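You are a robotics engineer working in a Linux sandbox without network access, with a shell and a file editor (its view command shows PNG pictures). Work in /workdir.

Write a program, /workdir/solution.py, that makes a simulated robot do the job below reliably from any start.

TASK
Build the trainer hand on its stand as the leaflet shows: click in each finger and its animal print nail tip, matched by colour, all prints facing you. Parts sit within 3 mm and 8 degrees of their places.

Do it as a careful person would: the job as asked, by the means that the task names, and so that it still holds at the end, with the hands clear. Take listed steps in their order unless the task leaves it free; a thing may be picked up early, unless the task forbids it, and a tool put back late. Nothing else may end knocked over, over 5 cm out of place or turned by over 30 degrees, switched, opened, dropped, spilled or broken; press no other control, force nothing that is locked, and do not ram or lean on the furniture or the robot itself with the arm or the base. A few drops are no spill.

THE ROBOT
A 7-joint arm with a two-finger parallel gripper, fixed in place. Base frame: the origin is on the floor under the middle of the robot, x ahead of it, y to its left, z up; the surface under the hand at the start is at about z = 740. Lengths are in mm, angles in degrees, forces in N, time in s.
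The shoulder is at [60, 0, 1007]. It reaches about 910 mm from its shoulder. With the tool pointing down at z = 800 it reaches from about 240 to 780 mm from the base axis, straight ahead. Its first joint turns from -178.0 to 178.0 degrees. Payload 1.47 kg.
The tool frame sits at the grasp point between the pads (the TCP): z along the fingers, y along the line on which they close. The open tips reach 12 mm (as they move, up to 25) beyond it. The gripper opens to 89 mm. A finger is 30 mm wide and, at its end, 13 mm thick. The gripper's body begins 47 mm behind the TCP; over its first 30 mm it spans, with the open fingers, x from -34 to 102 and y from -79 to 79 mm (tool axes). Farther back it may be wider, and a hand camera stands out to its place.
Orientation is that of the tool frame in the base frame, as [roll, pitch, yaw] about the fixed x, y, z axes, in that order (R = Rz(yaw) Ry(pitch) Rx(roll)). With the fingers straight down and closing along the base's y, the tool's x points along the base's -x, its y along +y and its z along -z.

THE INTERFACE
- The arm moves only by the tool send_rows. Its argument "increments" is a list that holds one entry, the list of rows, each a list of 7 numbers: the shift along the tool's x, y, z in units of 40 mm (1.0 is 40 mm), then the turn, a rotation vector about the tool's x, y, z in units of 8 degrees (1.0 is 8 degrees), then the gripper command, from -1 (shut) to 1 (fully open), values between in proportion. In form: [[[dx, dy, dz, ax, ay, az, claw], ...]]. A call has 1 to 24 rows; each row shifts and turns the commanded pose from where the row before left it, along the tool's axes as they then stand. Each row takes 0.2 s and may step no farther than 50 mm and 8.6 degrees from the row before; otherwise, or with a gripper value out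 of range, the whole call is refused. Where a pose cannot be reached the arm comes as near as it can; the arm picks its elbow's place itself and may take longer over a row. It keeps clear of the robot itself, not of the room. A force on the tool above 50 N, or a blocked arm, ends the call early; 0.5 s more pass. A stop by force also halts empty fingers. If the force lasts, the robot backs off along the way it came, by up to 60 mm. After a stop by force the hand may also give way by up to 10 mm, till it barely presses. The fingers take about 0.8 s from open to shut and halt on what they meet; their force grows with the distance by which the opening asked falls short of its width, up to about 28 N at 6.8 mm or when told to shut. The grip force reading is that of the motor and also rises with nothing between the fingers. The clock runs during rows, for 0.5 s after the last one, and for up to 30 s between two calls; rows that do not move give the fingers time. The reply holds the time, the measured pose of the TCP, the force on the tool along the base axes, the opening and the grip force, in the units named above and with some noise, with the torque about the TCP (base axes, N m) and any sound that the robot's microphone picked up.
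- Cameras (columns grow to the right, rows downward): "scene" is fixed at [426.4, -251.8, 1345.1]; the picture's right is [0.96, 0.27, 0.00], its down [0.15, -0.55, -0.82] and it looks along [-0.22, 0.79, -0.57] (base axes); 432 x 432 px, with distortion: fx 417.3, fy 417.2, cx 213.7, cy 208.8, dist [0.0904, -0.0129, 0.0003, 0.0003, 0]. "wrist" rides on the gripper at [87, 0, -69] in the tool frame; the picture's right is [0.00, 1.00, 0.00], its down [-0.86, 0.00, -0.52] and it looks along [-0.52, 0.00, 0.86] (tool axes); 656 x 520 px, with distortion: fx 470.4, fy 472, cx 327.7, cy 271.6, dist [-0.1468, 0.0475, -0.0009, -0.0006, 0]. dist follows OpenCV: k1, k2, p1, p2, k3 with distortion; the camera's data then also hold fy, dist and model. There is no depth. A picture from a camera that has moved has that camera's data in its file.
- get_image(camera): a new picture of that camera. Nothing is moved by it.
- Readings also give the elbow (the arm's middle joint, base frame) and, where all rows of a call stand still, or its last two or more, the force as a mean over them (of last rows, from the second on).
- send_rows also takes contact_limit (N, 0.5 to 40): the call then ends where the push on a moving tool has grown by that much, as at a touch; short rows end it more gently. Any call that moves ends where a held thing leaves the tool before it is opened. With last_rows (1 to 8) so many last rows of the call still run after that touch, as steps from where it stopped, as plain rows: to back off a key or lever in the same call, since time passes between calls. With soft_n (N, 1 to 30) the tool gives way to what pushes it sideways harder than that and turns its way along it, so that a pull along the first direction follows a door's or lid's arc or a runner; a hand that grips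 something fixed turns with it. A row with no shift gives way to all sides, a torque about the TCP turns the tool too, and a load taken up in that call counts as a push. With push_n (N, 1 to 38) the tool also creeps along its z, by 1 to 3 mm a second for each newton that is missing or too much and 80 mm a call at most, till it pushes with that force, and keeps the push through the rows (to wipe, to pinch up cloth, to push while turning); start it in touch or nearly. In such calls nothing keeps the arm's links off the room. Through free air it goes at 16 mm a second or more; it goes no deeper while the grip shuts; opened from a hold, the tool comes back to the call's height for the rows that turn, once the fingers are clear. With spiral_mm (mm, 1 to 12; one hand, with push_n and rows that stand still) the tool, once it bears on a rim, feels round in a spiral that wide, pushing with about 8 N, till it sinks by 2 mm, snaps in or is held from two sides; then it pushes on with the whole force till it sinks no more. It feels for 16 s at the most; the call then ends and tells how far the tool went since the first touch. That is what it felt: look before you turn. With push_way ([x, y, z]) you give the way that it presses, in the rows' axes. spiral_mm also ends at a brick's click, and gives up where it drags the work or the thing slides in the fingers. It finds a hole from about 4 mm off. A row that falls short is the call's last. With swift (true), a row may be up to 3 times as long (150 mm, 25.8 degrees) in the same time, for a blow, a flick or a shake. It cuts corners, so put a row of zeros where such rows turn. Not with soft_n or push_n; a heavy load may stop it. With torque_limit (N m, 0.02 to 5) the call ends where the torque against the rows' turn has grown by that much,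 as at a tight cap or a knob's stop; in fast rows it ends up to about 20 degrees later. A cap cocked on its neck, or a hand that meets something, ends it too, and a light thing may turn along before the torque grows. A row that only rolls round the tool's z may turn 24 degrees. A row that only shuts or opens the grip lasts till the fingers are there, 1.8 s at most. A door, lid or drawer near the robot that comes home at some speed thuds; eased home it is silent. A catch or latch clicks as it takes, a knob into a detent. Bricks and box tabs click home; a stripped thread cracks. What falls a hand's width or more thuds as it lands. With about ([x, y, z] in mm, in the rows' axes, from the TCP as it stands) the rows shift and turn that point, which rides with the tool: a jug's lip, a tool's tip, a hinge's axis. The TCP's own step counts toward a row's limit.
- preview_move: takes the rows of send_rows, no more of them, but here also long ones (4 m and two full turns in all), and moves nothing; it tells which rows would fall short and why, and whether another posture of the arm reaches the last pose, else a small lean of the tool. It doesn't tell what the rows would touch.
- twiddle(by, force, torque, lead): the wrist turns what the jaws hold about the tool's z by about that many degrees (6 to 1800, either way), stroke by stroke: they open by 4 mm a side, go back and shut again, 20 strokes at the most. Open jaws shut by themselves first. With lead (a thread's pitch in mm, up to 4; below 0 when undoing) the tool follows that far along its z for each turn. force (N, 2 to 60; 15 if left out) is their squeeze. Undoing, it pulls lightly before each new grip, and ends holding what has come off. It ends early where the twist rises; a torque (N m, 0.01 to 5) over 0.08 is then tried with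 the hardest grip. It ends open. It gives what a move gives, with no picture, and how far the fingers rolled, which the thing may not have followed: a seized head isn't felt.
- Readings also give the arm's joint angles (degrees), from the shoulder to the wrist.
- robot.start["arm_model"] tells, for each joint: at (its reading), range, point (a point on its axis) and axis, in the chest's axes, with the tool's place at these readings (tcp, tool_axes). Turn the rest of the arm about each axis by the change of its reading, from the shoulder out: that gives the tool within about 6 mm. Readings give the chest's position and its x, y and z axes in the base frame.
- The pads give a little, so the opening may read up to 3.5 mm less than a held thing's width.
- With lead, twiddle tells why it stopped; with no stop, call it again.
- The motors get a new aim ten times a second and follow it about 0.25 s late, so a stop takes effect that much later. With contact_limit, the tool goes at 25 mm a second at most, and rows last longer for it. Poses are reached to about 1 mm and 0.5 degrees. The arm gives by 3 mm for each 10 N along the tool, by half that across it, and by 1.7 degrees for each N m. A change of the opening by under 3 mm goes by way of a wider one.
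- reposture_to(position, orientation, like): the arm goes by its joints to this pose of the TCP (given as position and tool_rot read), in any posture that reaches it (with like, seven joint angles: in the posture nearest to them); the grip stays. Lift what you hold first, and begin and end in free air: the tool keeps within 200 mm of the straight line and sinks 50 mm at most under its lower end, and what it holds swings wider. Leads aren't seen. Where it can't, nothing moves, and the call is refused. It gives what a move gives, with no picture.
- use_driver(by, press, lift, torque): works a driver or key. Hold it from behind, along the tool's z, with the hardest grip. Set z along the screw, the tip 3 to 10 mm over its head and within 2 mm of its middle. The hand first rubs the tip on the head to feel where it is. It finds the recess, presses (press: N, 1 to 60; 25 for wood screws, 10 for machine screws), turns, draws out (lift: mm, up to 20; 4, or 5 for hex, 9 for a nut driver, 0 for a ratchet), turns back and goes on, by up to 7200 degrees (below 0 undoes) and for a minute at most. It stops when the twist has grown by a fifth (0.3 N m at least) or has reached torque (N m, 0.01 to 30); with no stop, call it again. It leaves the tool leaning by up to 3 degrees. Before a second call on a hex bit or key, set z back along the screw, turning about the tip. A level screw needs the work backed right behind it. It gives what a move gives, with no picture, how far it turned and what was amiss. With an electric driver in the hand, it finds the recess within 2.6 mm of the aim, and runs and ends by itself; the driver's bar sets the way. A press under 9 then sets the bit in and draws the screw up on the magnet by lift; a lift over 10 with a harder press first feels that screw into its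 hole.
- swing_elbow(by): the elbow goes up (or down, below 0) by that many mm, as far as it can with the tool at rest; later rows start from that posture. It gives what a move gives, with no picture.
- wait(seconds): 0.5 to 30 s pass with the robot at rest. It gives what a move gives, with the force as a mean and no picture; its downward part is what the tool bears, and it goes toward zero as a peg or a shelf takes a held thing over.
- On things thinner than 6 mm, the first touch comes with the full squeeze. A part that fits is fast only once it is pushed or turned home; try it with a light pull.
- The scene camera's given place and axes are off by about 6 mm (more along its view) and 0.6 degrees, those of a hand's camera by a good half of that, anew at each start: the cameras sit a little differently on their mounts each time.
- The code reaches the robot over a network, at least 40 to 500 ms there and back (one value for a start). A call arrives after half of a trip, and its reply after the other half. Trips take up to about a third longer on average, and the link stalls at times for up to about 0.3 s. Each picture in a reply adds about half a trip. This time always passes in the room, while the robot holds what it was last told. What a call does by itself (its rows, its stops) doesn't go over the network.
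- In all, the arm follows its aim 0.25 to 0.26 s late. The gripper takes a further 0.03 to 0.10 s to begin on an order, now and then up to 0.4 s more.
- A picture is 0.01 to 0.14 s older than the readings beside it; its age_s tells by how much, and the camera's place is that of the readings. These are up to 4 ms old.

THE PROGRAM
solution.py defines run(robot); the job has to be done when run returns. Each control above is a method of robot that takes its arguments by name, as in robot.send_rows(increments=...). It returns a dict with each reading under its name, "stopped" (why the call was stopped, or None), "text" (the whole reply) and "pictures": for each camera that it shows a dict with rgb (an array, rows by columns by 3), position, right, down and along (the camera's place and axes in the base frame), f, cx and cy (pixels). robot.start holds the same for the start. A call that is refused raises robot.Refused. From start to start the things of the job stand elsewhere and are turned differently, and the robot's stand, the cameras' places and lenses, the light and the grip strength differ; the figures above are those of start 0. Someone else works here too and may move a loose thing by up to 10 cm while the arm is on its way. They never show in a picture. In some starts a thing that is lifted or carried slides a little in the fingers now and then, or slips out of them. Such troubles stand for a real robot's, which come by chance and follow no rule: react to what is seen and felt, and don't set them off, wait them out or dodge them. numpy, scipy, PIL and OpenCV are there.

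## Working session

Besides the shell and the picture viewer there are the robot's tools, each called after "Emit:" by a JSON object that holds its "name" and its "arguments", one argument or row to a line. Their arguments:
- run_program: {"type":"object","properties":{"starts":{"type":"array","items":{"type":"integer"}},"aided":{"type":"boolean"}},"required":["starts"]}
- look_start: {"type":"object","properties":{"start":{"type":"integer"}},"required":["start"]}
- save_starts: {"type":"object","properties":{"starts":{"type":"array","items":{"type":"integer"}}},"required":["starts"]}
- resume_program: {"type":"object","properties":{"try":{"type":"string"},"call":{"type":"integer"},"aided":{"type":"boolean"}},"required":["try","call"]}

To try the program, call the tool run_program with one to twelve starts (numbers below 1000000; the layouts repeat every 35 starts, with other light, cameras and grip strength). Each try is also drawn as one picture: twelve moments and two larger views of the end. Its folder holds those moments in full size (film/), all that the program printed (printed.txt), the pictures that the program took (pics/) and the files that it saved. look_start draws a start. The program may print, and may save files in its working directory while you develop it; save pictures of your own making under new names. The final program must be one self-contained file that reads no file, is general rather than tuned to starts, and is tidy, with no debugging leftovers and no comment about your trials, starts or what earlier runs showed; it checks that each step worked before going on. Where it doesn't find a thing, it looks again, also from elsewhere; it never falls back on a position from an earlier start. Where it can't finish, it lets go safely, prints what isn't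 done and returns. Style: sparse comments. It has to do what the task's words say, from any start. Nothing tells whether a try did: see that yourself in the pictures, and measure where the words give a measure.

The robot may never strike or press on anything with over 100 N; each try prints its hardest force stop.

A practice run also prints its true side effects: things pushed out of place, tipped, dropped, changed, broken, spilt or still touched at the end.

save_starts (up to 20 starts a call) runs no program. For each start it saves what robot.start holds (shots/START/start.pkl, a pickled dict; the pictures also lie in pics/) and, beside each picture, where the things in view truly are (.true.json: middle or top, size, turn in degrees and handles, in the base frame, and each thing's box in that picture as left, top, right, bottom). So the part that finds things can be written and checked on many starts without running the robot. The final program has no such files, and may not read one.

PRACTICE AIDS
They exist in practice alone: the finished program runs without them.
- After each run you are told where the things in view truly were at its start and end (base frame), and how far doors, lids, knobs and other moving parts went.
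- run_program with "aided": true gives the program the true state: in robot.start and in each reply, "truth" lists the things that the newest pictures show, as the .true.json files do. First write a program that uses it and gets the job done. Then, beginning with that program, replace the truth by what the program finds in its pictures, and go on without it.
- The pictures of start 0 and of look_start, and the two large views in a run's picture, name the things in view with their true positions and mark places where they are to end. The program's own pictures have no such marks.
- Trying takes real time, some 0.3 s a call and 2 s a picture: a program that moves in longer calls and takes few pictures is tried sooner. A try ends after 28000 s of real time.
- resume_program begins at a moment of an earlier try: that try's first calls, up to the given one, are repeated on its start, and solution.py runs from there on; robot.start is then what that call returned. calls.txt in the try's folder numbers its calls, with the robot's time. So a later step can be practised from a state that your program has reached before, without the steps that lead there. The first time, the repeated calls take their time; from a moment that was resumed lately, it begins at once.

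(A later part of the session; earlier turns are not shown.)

View /tmp/a.png

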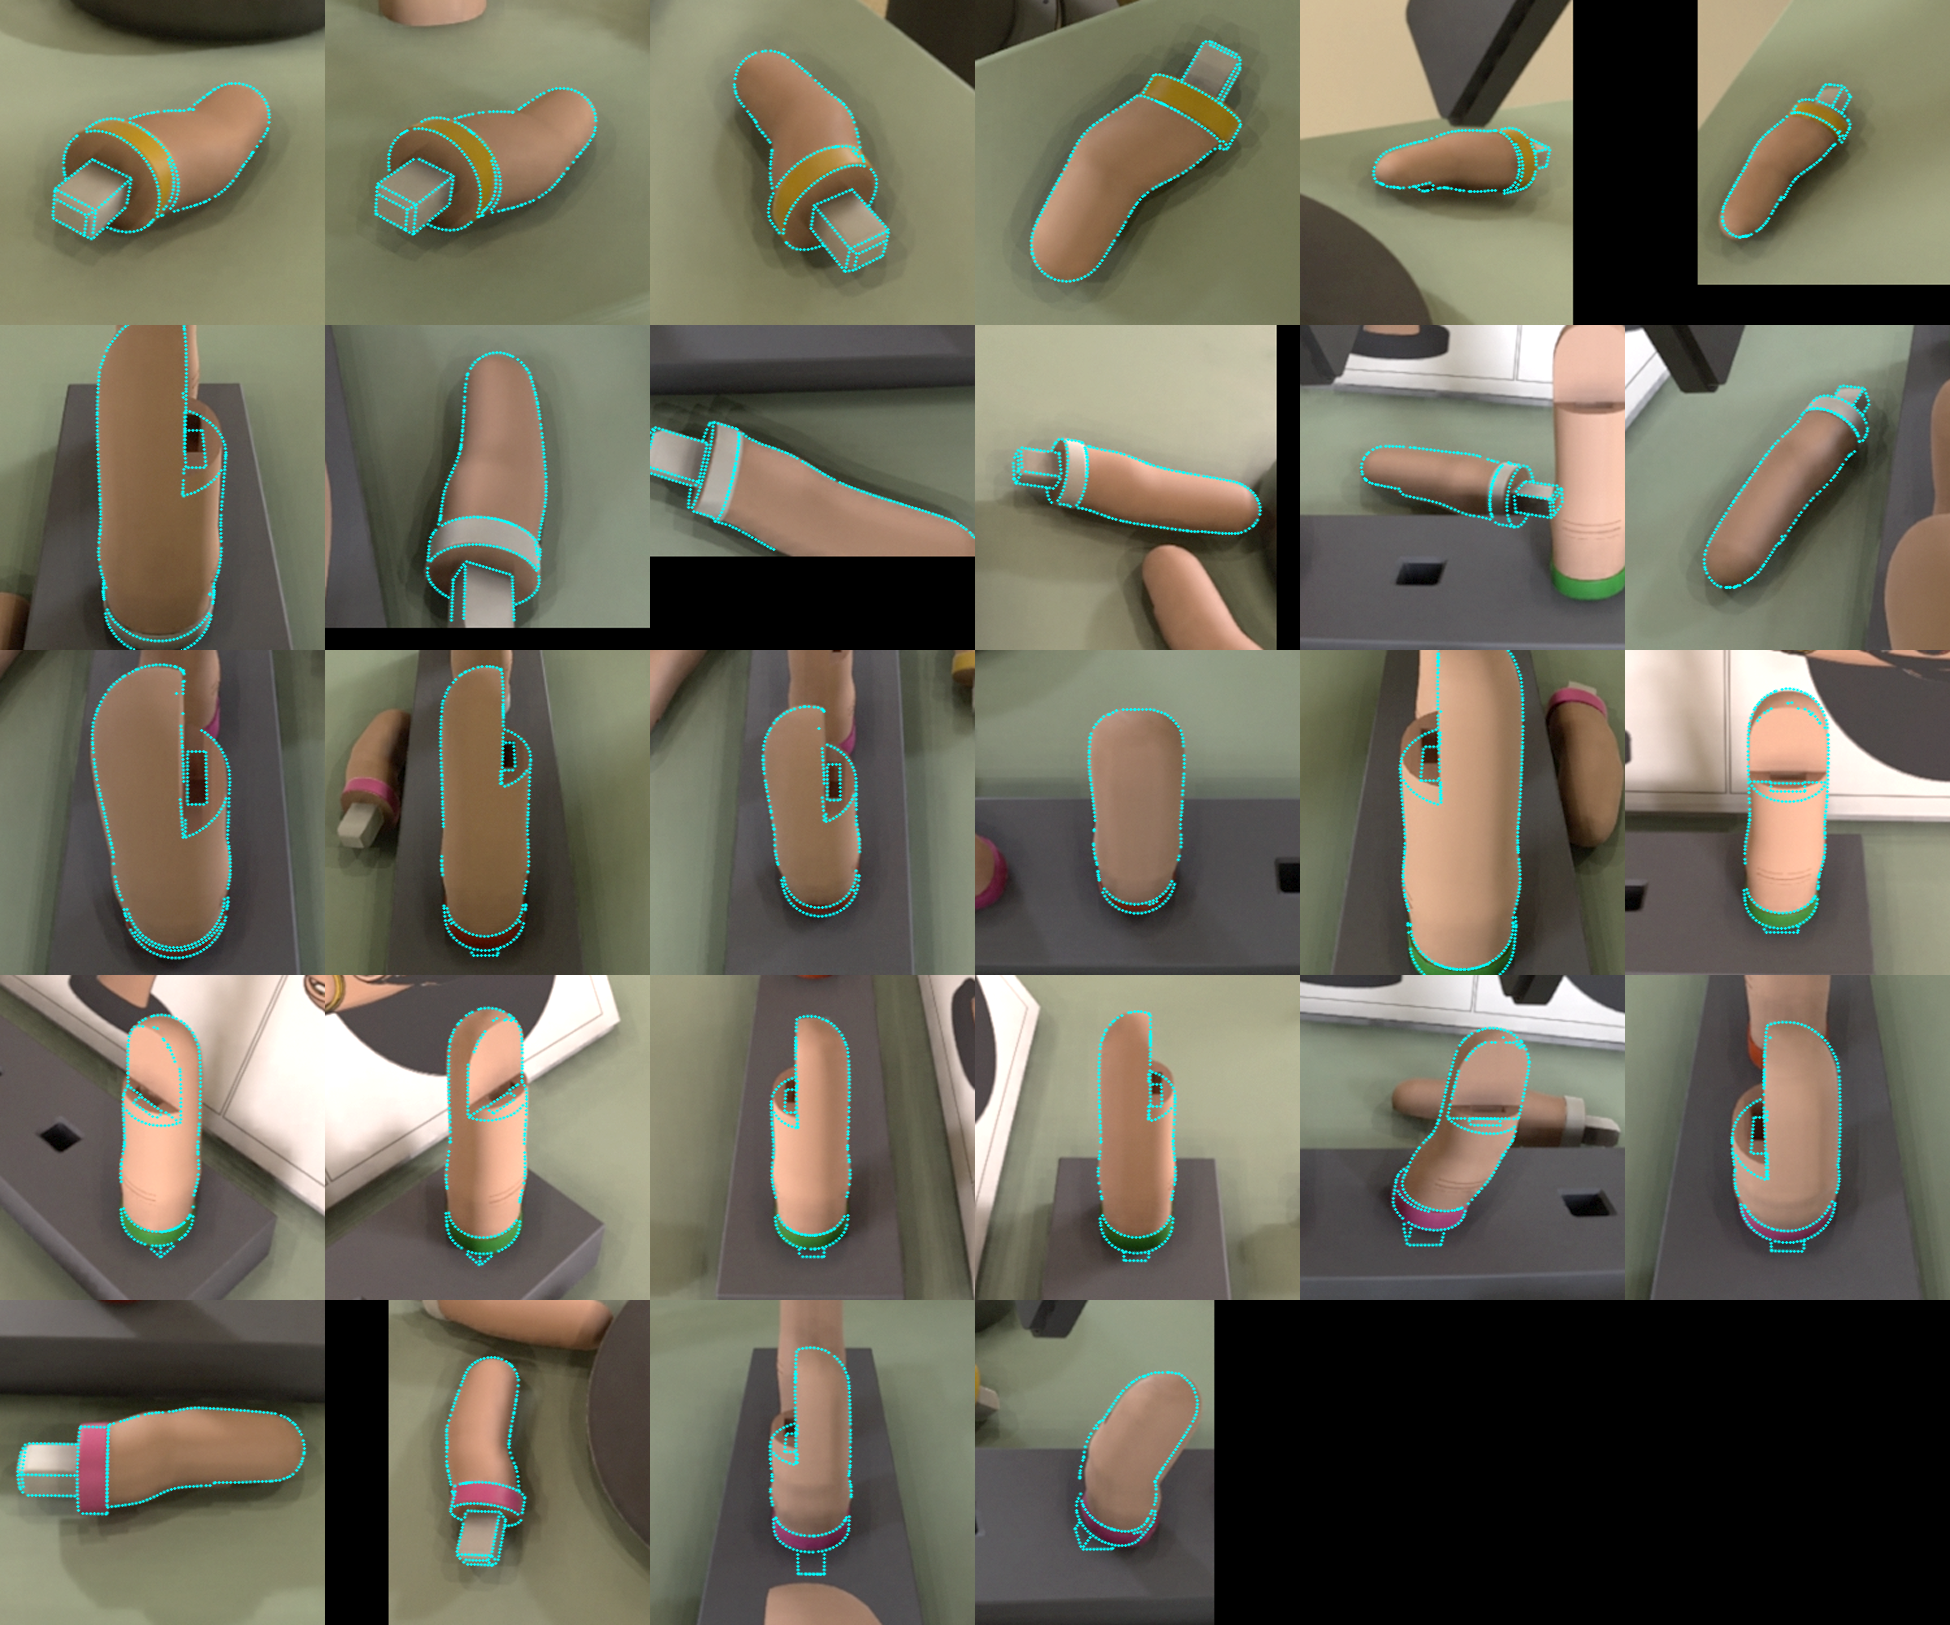

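```bash
cd /workdir; ls -la . dev runs; wc -l dev/*.py; cat dev/vis.py
```

```text
.:
total 32
drwxr-xr-x  7 agent agent 4096 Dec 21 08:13 .
drwxr-xr-x 22 root  root  4096 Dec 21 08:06 ..
drwxr-xr-x  3 agent agent 4096 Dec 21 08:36 dev
drwxr-xr-x  2 agent agent 4096 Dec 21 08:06 pics
drwxr-xr-x  9 agent agent 4096 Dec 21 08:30 runs
drwxr-xr-x 40 agent agent 4096 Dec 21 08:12 shots
-rw-r--r--  1 agent agent   70 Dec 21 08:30 solution.py
drwxr-xr-x  3 agent agent 4096 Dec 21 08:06 start0

dev:
total 76
drwxr-xr-x 3 agent agent 4096 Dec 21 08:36 .
drwxr-xr-x 7 agent agent 4096 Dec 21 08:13 ..
drwxr-xr-x 2 agent agent 4096 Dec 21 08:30 __pycache__
-rw-r--r-- 1 agent agent 8448 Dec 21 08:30 arm.py
-rw-r--r-- 1 agent agent 3191 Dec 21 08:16 base.py
-rw-r--r-- 1 agent agent 1531 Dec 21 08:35 cal.pkl
-rw-r--r-- 1 agent agent 1904 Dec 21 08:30 collect.py
-rw-r--r-- 1 agent agent 3549 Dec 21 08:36 fing.pkl
-rw-r--r-- 1 agent agent 3692 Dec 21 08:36 fit_fingers.py
-rw-r--r-- 1 agent agent 1055 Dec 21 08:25 fit_palm.py
-rw-r--r-- 1 agent agent 5802 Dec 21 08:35 joint.py
-rw-r--r-- 1 agent agent  769 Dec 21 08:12 layouts.py
-rw-r--r-- 1 agent agent  571 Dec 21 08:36 mont.py
-rw-r--r-- 1 agent agent 2197 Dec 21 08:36 shape.py
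-rw-r--r-- 1 agent agent 6421 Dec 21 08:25 vis.py

runs:
total 36
drwxr-xr-x 9 agent agent 4096 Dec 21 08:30 .
drwxr-xr-x 7 agent agent 4096 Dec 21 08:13 ..
drwxr-xr-x 3 agent agent 4096 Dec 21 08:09 002_start1
drwxr-xr-x 4 agent agent 4096 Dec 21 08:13 004_start1
drwxr-xr-x 4 agent agent 4096 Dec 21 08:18 005_start1
drwxr-xr-x 4 agent agent 4096 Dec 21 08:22 006_start1
drwxr-xr-x 4 agent agent 4096 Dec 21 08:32 007_start13
drwxr-xr-x 4 agent agent 4096 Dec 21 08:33 007_start5
drwxr-xr-x 4 agent agent 4096 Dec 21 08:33 007_start6
  143 dev/arm.py
   63 dev/base.py
   38 dev/collect.py
   56 dev/fit_fingers.py
   18 dev/fit_palm.py
   88 dev/joint.py
   14 dev/layouts.py
   11 dev/mont.py
   46 dev/shape.py
  111 dev/vis.py
  588 total
import numpy as np, cv2
from scipy.spatial.transform import Rotation as Rot
SKIN,YELLOW,WHITE,ORANGE,GREEN,PINK,PEG,DARK,STEEL,HOLE=range(10)
def unit(v):
    v=np.asarray(v,float); return v/np.linalg.norm(v,axis=-1,keepdims=True)
def pose(p=(0,0,0),R=None):
    T=np.eye(4); T[:3,3]=p
    if R is not None: T[:3,:3]=R
    return T
def turn(axis,deg): return Rot.from_rotvec(unit(axis)*np.radians(deg)).as_matrix()
def rz(d): return turn([0,0,1],d)
def twist(x): return pose(x[:3],Rot.from_rotvec(np.radians(x[3:6])).as_matrix())
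def apply(T,P): return np.asarray(P)@T[:3,:3].T+T[:3,3]
inv=np.linalg.inv

class View:
    mount=np.zeros(7)
    def __init__(s,pic):
        s.rgb=pic['rgb']; s.h,s.w=s.rgb.shape[:2]
        s.given=pose(pic['position'],Rot.from_matrix(np.stack([pic['right'],pic['down'],pic['along']],1)).as_matrix())
        s.f=np.array([pic['f'],pic.get('fy',pic['f'])]); s.c=np.array([pic['cx'],pic['cy']]); s.dist=np.array(pic.get('dist',np.zeros(5)),float)
        s.img=cv2.GaussianBlur(s.rgb.astype(np.float32),(0,0),0.6)
    def T(s,m=None):
        return s.given@twist(View.mount if m is None else m)
    def pix(s,Xc,m=None):
        m=View.mount if m is None else m
        n=Xc[...,:2]/np.maximum(Xc[...,2:],1); x,y=n[...,0],n[...,1]; r=np.minimum(x*x+y*y,1.5); k1,k2,p1,p2,k3=s.dist
        g=1+r*(k1+r*(k2+r*k3))
        return np.stack([x*g+2*p1*x*y+p2*(r+2*x*x),y*g+p1*(r+2*y*y)+2*p2*x*y],-1)*s.f*(1+m[6]/100)+s.c
    def project(s,X,m=None): return s.pix(apply(inv(s.T(m)),X),m)

class Mesh:
    def __init__(s): s.V=np.zeros((0,3)); s.F=np.zeros((0,3),int); s.M=np.zeros(0,int); s.G=np.zeros(0,int)
    def loft(s,rings,mats,groups=None):
        """rings: anticlockwise seen from above, running up the outside"""
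        rings=np.array(rings,float); k,n=rings.shape[:2]; o=len(s.V)
        a=o+np.arange(k-1)[:,None]*n+np.arange(n); b=o+np.arange(k-1)[:,None]*n+(np.arange(n)+1)%n
        F=np.stack([np.stack([a,b,b+n],-1),np.stack([a,b+n,a+n],-1)],2).reshape(-1,3)
        s.V=np.vstack([s.V,rings.reshape(-1,3)]); s.F=np.vstack([s.F,F])
        s.M=np.r_[s.M,np.repeat(np.broadcast_to(mats,k-1),2*n)]
        s.G=np.r_[s.G,np.repeat(np.broadcast_to(0 if groups is None else groups,k-1),2*n)]
        return s
    def done(s,crease=40):
        _,first,idx=np.unique(np.round(s.V,4),axis=0,return_index=True,return_inverse=True)
        F=first[idx.ravel()][s.F]
        N=np.cross(s.V[F[:,1]]-s.V[F[:,0]],s.V[F[:,2]]-s.V[F[:,0]]); ok=np.linalg.norm(N,axis=1)>1e-7
        s.F,s.M,s.G,s.N=F[ok],s.M[ok],s.G[ok],unit(N[ok])
        E=np.sort(np.stack([s.F,np.roll(s.F,-1,1)],-1).reshape(-1,2),1); f=np.repeat(np.arange(len(s.F)),3)
        o=np.lexsort(E.T); E,f=E[o],f[o]; pair=np.flatnonzero((E[1:]==E[:-1]).all(1))
        s.E=E[pair]; s.EF=np.stack([f[pair],f[pair+1]],1)
        s.sharp=(s.M[s.EF[:,0]]!=s.M[s.EF[:,1]])|((s.N[s.EF[:,0]]*s.N[s.EF[:,1]]).sum(1)<np.cos(np.radians(crease)))
        return s
    def facing(s,eye): return ((eye-s.V[s.F[:,0]])*s.N).sum(1)>0
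    def cast(s,Tco,n):
        """first face hit by each normalised image point, and its depth"""
        X=apply(Tco,s.V); f=np.flatnonzero(s.facing(inv(Tco)[:3,3])&(X[s.F,2].min(1)>5))
        face=np.full(len(n),-1); depth=np.full(len(n),np.inf)
        if not len(f) or not len(n): return face,depth
        z=X[s.F[f],2]; t=X[s.F[f],:2]/z[...,None]; lo,hi=t.min(1),t.max(1)
        i,j=np.nonzero((n[:,None,0]>=lo[:,0])&(n[:,None,0]<=hi[:,0])&(n[:,None,1]>=lo[:,1])&(n[:,None,1]<=hi[:,1]))
        d=t[j]-n[i,None]; a,b=np.roll(d,-1,1),np.roll(d,-2,1)
        w=a[...,0]*b[...,1]-a[...,1]*b[...,0]; w=w/(w.sum(1,keepdims=True)+1e-30)
        ok=(w>=-1e-9).all(1); i,j=i[ok],j[ok]; zz=1/(w[ok]/z[j]).sum(1)
        o=np.argsort(-zz); face[i[o]]=f[j[o]]; depth[i[o]]=zz[o]
        return face,depth

def ellipse(x,y,z,a,b=None,n=32):
    t=(np.arange(n)+0.5)*2*np.pi/n
    return np.stack([x+a*np.cos(t),y+(a if b is None else b)*np.sin(t),np.full(n,z)],1)
def rect(x,y,z,a,b,n=32):
    t=(np.arange(n)+0.5)*2*np.pi/n
    return np.stack([x+a*np.sign(np.cos(t)),y+b*np.sign(np.sin(t)),np.full(n,z)],1)

def outline(view,mesh,T,step=4,others=()):
    Tc=inv(view.T()); Tco=Tc@T; eye=inv(Tco)[:3,3]
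    fr=mesh.facing(eye)[mesh.EF]
    e=np.flatnonzero((fr[:,0]!=fr[:,1])|(mesh.sharp&fr[:,0]))
    X=apply(Tco,mesh.V); X[:,2]=np.maximum(X[:,2],5); n=X[:,:2]/X[:,2:]
    a,b=n[mesh.E[e,0]],n[mesh.E[e,1]]; L=np.linalg.norm(b-a,axis=1)*view.f[0]+1e-9
    c=np.cumsum(L); at=np.arange(step/2,c[-1],step); k=np.searchsorted(c,at); t=1-(c[k]-at)/L[k]; e=e[k]
    A,B=mesh.V[mesh.E[e,0]],mesh.V[mesh.E[e,1]]; P=A+t[:,None]*(B-A)
    Xc=apply(Tco,P); uv=view.pix(Xc); d=unit(view.pix(apply(Tco,P+0.01*(B-A)))-uv+1e-12); nor=np.stack([d[:,1],-d[:,0]],1)
    ok=(uv>4).all(1)&(uv<[view.w-5,view.h-5]).all(1)&(Xc[:,2]>20)
    e,t,P,Xc,uv,nor=e[ok],t[ok],P[ok],Xc[ok],uv[ok],nor[ok]
    q=Xc[:,:2]/Xc[:,2:]; off=nor/view.f[0]
    rays=np.vstack([q-0.3*off,q+0.3*off,q-2*off,q+2*off]); face,z=mesh.cast(Tco,rays)
    mat=np.where(face>=0,mesh.M[face],-1); nrm=mesh.N[face]
    for m,To in others:
        f2,z2=m.cast(Tc@To,rays); near=z2<z; z=np.where(near,z2,z); mat=np.where(near,m.M[f2],mat)
    z=z.reshape(4,-1); mat=mat.reshape(4,-1); nrm=nrm.reshape(4,-1,3)
    seen=(z[:2].max(0)>Xc[:,2]-0.6)&(z[:2].min(0)>Xc[:,2]-3)
    clean=(mat[0]==mat[2])&(mat[1]==mat[3])
    bend=(nrm[2]*nrm[3]).sum(1)<0.8
    ok=seen&clean&((mat[0]!=mat[1])|bend)&(mesh.G[mesh.EF[e]].min(1)>=0)
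    return dict(P=P[ok],uv=uv[ok],nor=nor[ok],mat=mat[:2,ok].T,e=mesh.E[e[ok]],t=t[ok])

def profiles(img,uv,nor,s):
    tan=nor[:,::-1]*[1,-1]; out=0
    for k in(-1,0,1):
        m=(uv[:,None]+s[:,None]*nor[:,None]+k*tan[:,None]).astype(np.float32)
        out=out+cv2.remap(img,m[...,0],m[...,1],cv2.INTER_CUBIC,borderMode=cv2.BORDER_REPLICATE)
    return out/3
def find_edges(view,o,reach):
    s=np.arange(-reach-2,reach+2.01,0.5); p=profiles(view.img,o['uv'],o['nor'],s)
    g=np.linalg.norm(p[:,2:]-p[:,:-2],axis=2); s=s[1:-1]
    peak=np.zeros_like(g,bool); peak[:,1:-1]=(g[:,1:-1]>=g[:,2:])&(g[:,1:-1]>g[:,:-2])
    score=np.sqrt(g)*peak*np.exp(-0.5*(s/reach*1.3)**2)*(abs(s)<=reach)
    k=np.clip(score.argmax(1),1,len(s)-2); i=np.arange(len(k)); a,b,c=g[i,k-1],g[i,k],g[i,k+1]
    d=s[k]+0.25*(a-c)/np.minimum(a-2*b+c,-1e-6)
    w=np.clip((b-2)/8,0,1)*(score[i,k]>0)
    return o['uv']+np.clip(d,-reach,reach)[:,None]*o['nor'],w
```

```bash
cd /workdir; cat dev/arm.py; cat dev/collect.py
```

```text
from vis import *
TABLE=740.0
UP=np.array([0.,0,1])
CAMERA=pose([86.8,0,-69.5],np.array([[0,1,0],[-0.857,0,-0.515],[-0.515,0,0.857]]).T)
CAMERA[:3,:3]=Rot.from_matrix(CAMERA[:3,:3]).as_matrix()@turn([1,0,0],-0.16)
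def heading(deg): return np.array([np.cos(np.radians(deg)),np.sin(np.radians(deg)),0.])
def bearing(v): return float(np.degrees(np.arctan2(v[1],v[0])))
def wrap(d): return (d+180)%360-180
def shifted(T,d): return pose(T[:3,3]+d,T[:3,:3])
def angle(A,B): return float(np.degrees(np.arccos(np.clip((np.trace(A[:3,:3].T@B[:3,:3])-1)/2,-1,1))))
def tip_reach(w): return np.sqrt(55**2-(w/2-9)**2)-29.8
def looking(target,az,el,dist):
    a=heading(az)*np.cos(np.radians(el))-UP*np.sin(np.radians(el)); right=heading(az+90)
    return pose(np.asarray(target)-a*dist,np.stack([right,np.cross(a,right),a],1))@inv(CAMERA)

class Kin:
    def __init__(s,start):
        m=start['arm_model']; c=np.array(start['chest position']); A=np.array(start['chest axes']).T
        s.q0=np.radians(m['at']); s.lo,s.hi=np.radians(np.array(m['range'])+[4,-4]).T
        s.lo[3]=np.radians(30); s.hi[3]=np.radians(160)
        s.pt=np.array(m['point'])@A.T+c; s.ax=unit(np.array(m['axis'])@A.T)
        s.T0=pose(A@m['tcp']+c,Rot.from_matrix(A@np.array(m['tool_axes']).T).as_matrix())
        s.K=np.cross(np.eye(3)[None],s.ax[:,None]); s.K2=s.K@s.K; s.shoulder=s.pt[1]
    def fk(s,q):
        d=(q-s.q0)[:,None,None]; R=np.eye(3)+np.sin(d)*s.K+(1-np.cos(d))*s.K2
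        M=np.zeros((7,4,4)); M[:,3,3]=1; M[:,:3,:3]=R; M[:,:3,3]=s.pt-(R@s.pt[...,None])[...,0]
        for i in range(1,7): M[i]=M[i-1]@M[i]
        return M[6]@s.T0,(M[:,:3,:3]@s.pt[...,None])[...,0]+M[:,:3,3],(M[:,:3,:3]@s.ax[...,None])[...,0]
    def track(s,T,q,rounds=40,settle=4):
        q=np.clip(q,s.lo,s.hi)
        for i in range(rounds):
            C,P,A=s.fk(q); e=np.r_[(T[:3,3]-C[:3,3])/300,cv2.Rodrigues(T[:3,:3]@C[:3,:3].T)[0].ravel()]
            if e@e<1e-6 and i>=settle: return q
            J=np.vstack([np.cross(A,C[:3,3]-P).T/300,A.T]); pull=-q*[0,0,0.3,0,0.08,0,0]*(i<settle)
            for _ in range(2):
                d=pull+J.T@np.linalg.solve(J@J.T+2e-4*np.eye(6),e-J@pull)
                stuck=((q<=s.lo)&(d<0))|((q>=s.hi)&(d>0))
                if not stuck.any(): break
                J=J*~stuck; pull=pull*~stuck
            q=np.clip(q+d*min(1,0.5/(np.abs(d).max()+1e-9)),s.lo,s.hi)
        return None
    def postures(s,T):
        wrist=T[:3,3]-247*T[:3,2]-s.shoulder
        if np.linalg.norm(wrist)>722: return []
        az=bearing(wrist); roll=np.radians(wrap(az-bearing(T[:3,0]*(1-T[2,2])+T[:3,2]*T[2,0])))
        found=[]
        for q7 in [roll]+([roll-np.sign(roll)*2*np.pi] if abs(roll)>2.3 else []):
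            q=s.track(T,np.array([np.radians(az),0.4,0,1.7,0,0.9,q7]))
            if q is not None and s.strain(q)<3: found.append(q)
        return sorted(found,key=s.strain)
    def strain(s,q):
        d=np.degrees(q)
        return (d[2]/50)**2+(d[4]/70)**2+(max(0,abs(d[6])-150)/30)**2+(max(0,50-d[3])/20)**2+(max(0,d[3]-145)/15)**2

def hand_boxes(w):
    z=tip_reach(w); B=[]
    for a,b in (([-15.5,w/2,z-40],[15.5,w/2+13,z]),([-19,w/2,z-50],[19,w/2+24,z-28]),([-19,0,-75],[19,max(w/2+35,58),z-45])):
        B+=[(a,b),([a[0],-b[1],a[2]],[b[0],-a[1],b[2]])]
    B+=[([-33,-52,-80],[33,52,-47]),([-40,-56,-175],[40,56,-80]),([70,-18,-105],[110,18,-62]),([30,-10,-125],[80,10,-85]),([-58,-25,-125],[-30,25,-76])]
    B=np.array(B,float); return B.mean(1),(B[:,1]-B[:,0])/2
CORNERS=np.array([[x,y,z] for x in(-1,1) for y in(-1,1) for z in(-1,1)],float)
def hand_gap(T,w,cloud,floor=True):
    c,h=hand_boxes(w); gap=100.
    if floor: gap=apply(T,c[:,None]+h[:,None]*CORNERS)[...,2].min()-TABLE
    X=(cloud-T[:3,3])@T[:3,:3]; X=X[(X>[-110,-130,-220]).all(1)&(X<[160,130,80]).all(1)]
    if len(X):
        d=np.abs(X[:,None]-c)-h
        gap=min(gap,(np.linalg.norm(np.maximum(d,0),axis=2)+np.minimum(d.max(2),0)).min())
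    return gap
def arm_gap(kin,q,cloud):
    T,P,A=kin.fk(q); top=T[:3,3]-247*T[:3,2]; gap=100.
    X=cloud[cloud[:,2]>min(top[2],P[5,2],T[2,3]-150*T[2,2])-130]
    for a,b,r in ((P[5]-330*A[4],P[5],75),(P[5],top,62),(top,T[:3,3]-175*T[:3,2],52)):
        gap=min(gap,min(a[2],b[2])-r-TABLE)
        if len(X):
            t=np.clip((X-a)@(b-a)/((b-a)@(b-a)),0,1); gap=min(gap,np.linalg.norm(X-a-t[:,None]*(b-a),axis=1).min()-r)
    return gap
def box_cloud(lo,hi,step):
    g=np.stack(np.meshgrid(*[np.linspace(a,b,int((b-a)/step)+2) for a,b in zip(lo,hi)]),-1).reshape(-1,3)
    return g[(np.isclose(g,lo)|np.isclose(g,hi)).any(1)]

def between(A,B,extra=0.,step=40,astep=8):
    """Poses from A to B: straight, the tool's axis swung the short way, its roll with extra whole turns."""
    swing=np.cross(A[:3,2],B[:3,2]); swing=swing/(np.linalg.norm(swing)+1e-12)*np.arctan2(np.linalg.norm(swing),A[:3,2]@B[:3,2])
    roll=bearing(((Rot.from_rotvec(swing).as_matrix()@A[:3,:3]).T@B[:3,:3])[:,0])+extra
    d=B[:3,3]-A[:3,3]; n=max(1,int(np.ceil(max(np.linalg.norm(d)/step,np.hypot(roll,np.degrees(np.linalg.norm(swing)))/astep))))
    return [pose(A[:3,3]+d*t,Rot.from_rotvec(swing*t).as_matrix()@A[:3,:3]@rz(roll*t)) for t in np.arange(1,n+1)/n]

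class Arm:
    def __init__(s,robot):
        s.robot=robot; s.kin=Kin(robot.start); s.take(robot.start); s.aim=s.T.copy(); s.claw=1.0; s.log=[]
    def take(s,r):
        s.last=r; s.T=pose(r['position'],Rot.from_euler('xyz',r['tool_rot'],degrees=True).as_matrix()); s.q=np.radians(r['joint angles']); s.opening=r['opening']
        return r
    def follow(s,path,**kw):
        for i in range(0,len(path),24):
            rows=[]
            for T in path[i:i+24]:
                D=inv(s.aim)@T; s.aim=T
                rows.append([float(x) for x in np.r_[D[:3,3]/40,np.degrees(Rot.from_matrix(D[:3,:3]).as_rotvec())/8,s.claw]])
            r=s.take(s.robot.send_rows(increments=[rows],**kw))
            short=any(k.startswith('out of reach') for k in r)
            if r['stopped'] or short:
                if short: print('SHORT',[r[k] for k in r if k.startswith('out of reach')],r['joint angles'])
                s.aim=s.T.copy(); return False
        return True
    def line(s,T,step=40,astep=8,**kw): return s.follow(between(s.aim,T,0,step,astep),**kw)
    def within_reach(s,T):
        d=T[:3,3]-247*T[:3,2]-s.kin.shoulder; r=np.hypot(*d[:2]); far=np.sqrt(max(670**2-d[2]**2,1)); near=np.sqrt(max(340**2-d[2]**2,200**2))
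        return shifted(T,np.r_[d[:2],0]/r*(np.clip(r,near,far)-r))
    def route(s,goal,cloud,held=None,over=0):
        w=max(s.opening,(s.claw+1)*44.5); kin=s.kin
        def gap(T,q):
            g=min(hand_gap(T,w,cloud),arm_gap(kin,q,cloud))
            if held is not None:
                X=apply(T,held); near=cloud[np.linalg.norm(cloud-X.mean(0),axis=1)<130]; g=min(g,X[:,2].min()-TABLE)
                if len(near): g=min(g,np.linalg.norm(near[:,None]-X,axis=2).min()-3)
            return g
        ends=kin.postures(goal)
        if not ends: return None
        g0,g1=gap(s.aim,s.q),gap(goal,ends[0]); best=None
        for lift in (0,40,80,130,190,260):
            low=min(s.aim[2,3],goal[2,3]); z=max(low+lift,over)
            A,B=[s.within_reach(shifted(T,UP*(z-T[2,3]))) if z>T[2,3] else T for T in (s.aim,goal)]
            for extra in (0,360,-360):
                mid=between(A,B,extra); turned=sum(bearing((inv(a)@b)[:,0]) for a,b in zip([A]+mid,mid))
                guess=np.degrees(s.q[6])+turned+bearing(B[:3,3]-kin.shoulder)-bearing(A[:3,3]-kin.shoulder)
                if min(abs(guess-np.degrees(e[6])) for e in ends)>150: continue
                if lift or over: mid=[s.within_reach(T) for T in mid[:-1]]+[B]
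                path=[s.aim]
                for T in [A]+mid+[goal]:
                    if not np.allclose(T,path[-1]): path+=between(path[-1],T,0,45,8.3)
                q=s.q; slack=100
                for T in path[1:]:
                    q=kin.track(T,q,12,2)
                    if q is None: break
                    need=min(22,g0+0.25*np.linalg.norm(T[:3,3]-s.aim[:3,3]),g1+0.25*np.linalg.norm(T[:3,3]-goal[:3,3]))-3
                    if gap(T,q)<need: q=None; break
                if q is not None and kin.strain(q)<kin.strain(ends[0])+1.5: return path[1:]
        return None
    def picture(s,cam='wrist'):
        r=s.robot.get_image(camera=cam); r['pose']=(s.T[:3,3],s.T[:3,:3]); r['opening']=s.opening; s.log.append(r)
        return View(r['pictures'][cam])
from arm import *
import pickle,time
np.set_printoptions(suppress=True,precision=2,linewidth=200)
def truth_cloud(T):
    C=[]
    for n,t in T.items():
        h=np.array(t['size'])/2
        if t['tilt']>30: h=h[[0,2,1]]
        X=box_cloud(-h,h,8 if h.max()<150 else 20)
        if 'leaflet' in n: X=X[X[:,2]<(X[:,1]+h[1])/h[1]*h[2]*1.3-h[2]+15]
        C.append(X@rz(t['yaw']).T+t['centre'])
    return np.vstack(C)
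def run(robot,close=True):
    t0=time.time()
    A=Arm(robot); T={t['name']:t for t in robot.start['truth']}
    def visit(G,tag):
        cloud=truth_cloud(T); Q=A.kin.postures(G)
        if not Q or hand_gap(G,89,cloud)<10 or arm_gap(A.kin,Q[0],cloud)<10: return False
        t=time.time(); path=A.route(G,cloud); t=time.time()-t
        if path is None: print('no route',tag); return False
        ok=A.follow(path+[G]*2)
        print(tag,len(path),ok,'%.2f'%t,np.degrees(Q[0]).round(),A.last['joint angles'],A.T[:3,3]-G[:3,3])
        A.picture(); A.log[-1]['tag']=tag
        T.update({t['name']:t for t in A.log[-1]['truth']})
        return True
    for az in (20,45,70,92):
        visit(looking(heading(az)*560+[0,0,TABLE],az+180,88,450),('survey',az))
    if close:
      for n in ['trainer palm','hand stand','trainer thumb','trainer index finger','trainer little finger','trainer middle finger','trainer ring finger','snake nail tip']:
        t=T[n]; c=np.array(t['centre']); 
        if 'palm' in n: c=c+[0,0,40]
        if 'stand' in n: c=c+[0,0,10]
        for az in (t['yaw']+np.arange(0,360,90 if 'stand' in n or 'nail' in n or 'middle' in n or 'ring' in n else 60)):
            for el in (35,50,65,80):
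                if 'palm' in n and az%120>60 and el<60: continue
                if visit(looking(c,az,el,185 if 'palm' in n else 140),(n,az,el)): break
    print('wall',time.time()-t0,A.last['clock'],time.time())
    pickle.dump(A.log,open('log.pkl','wb'))
```

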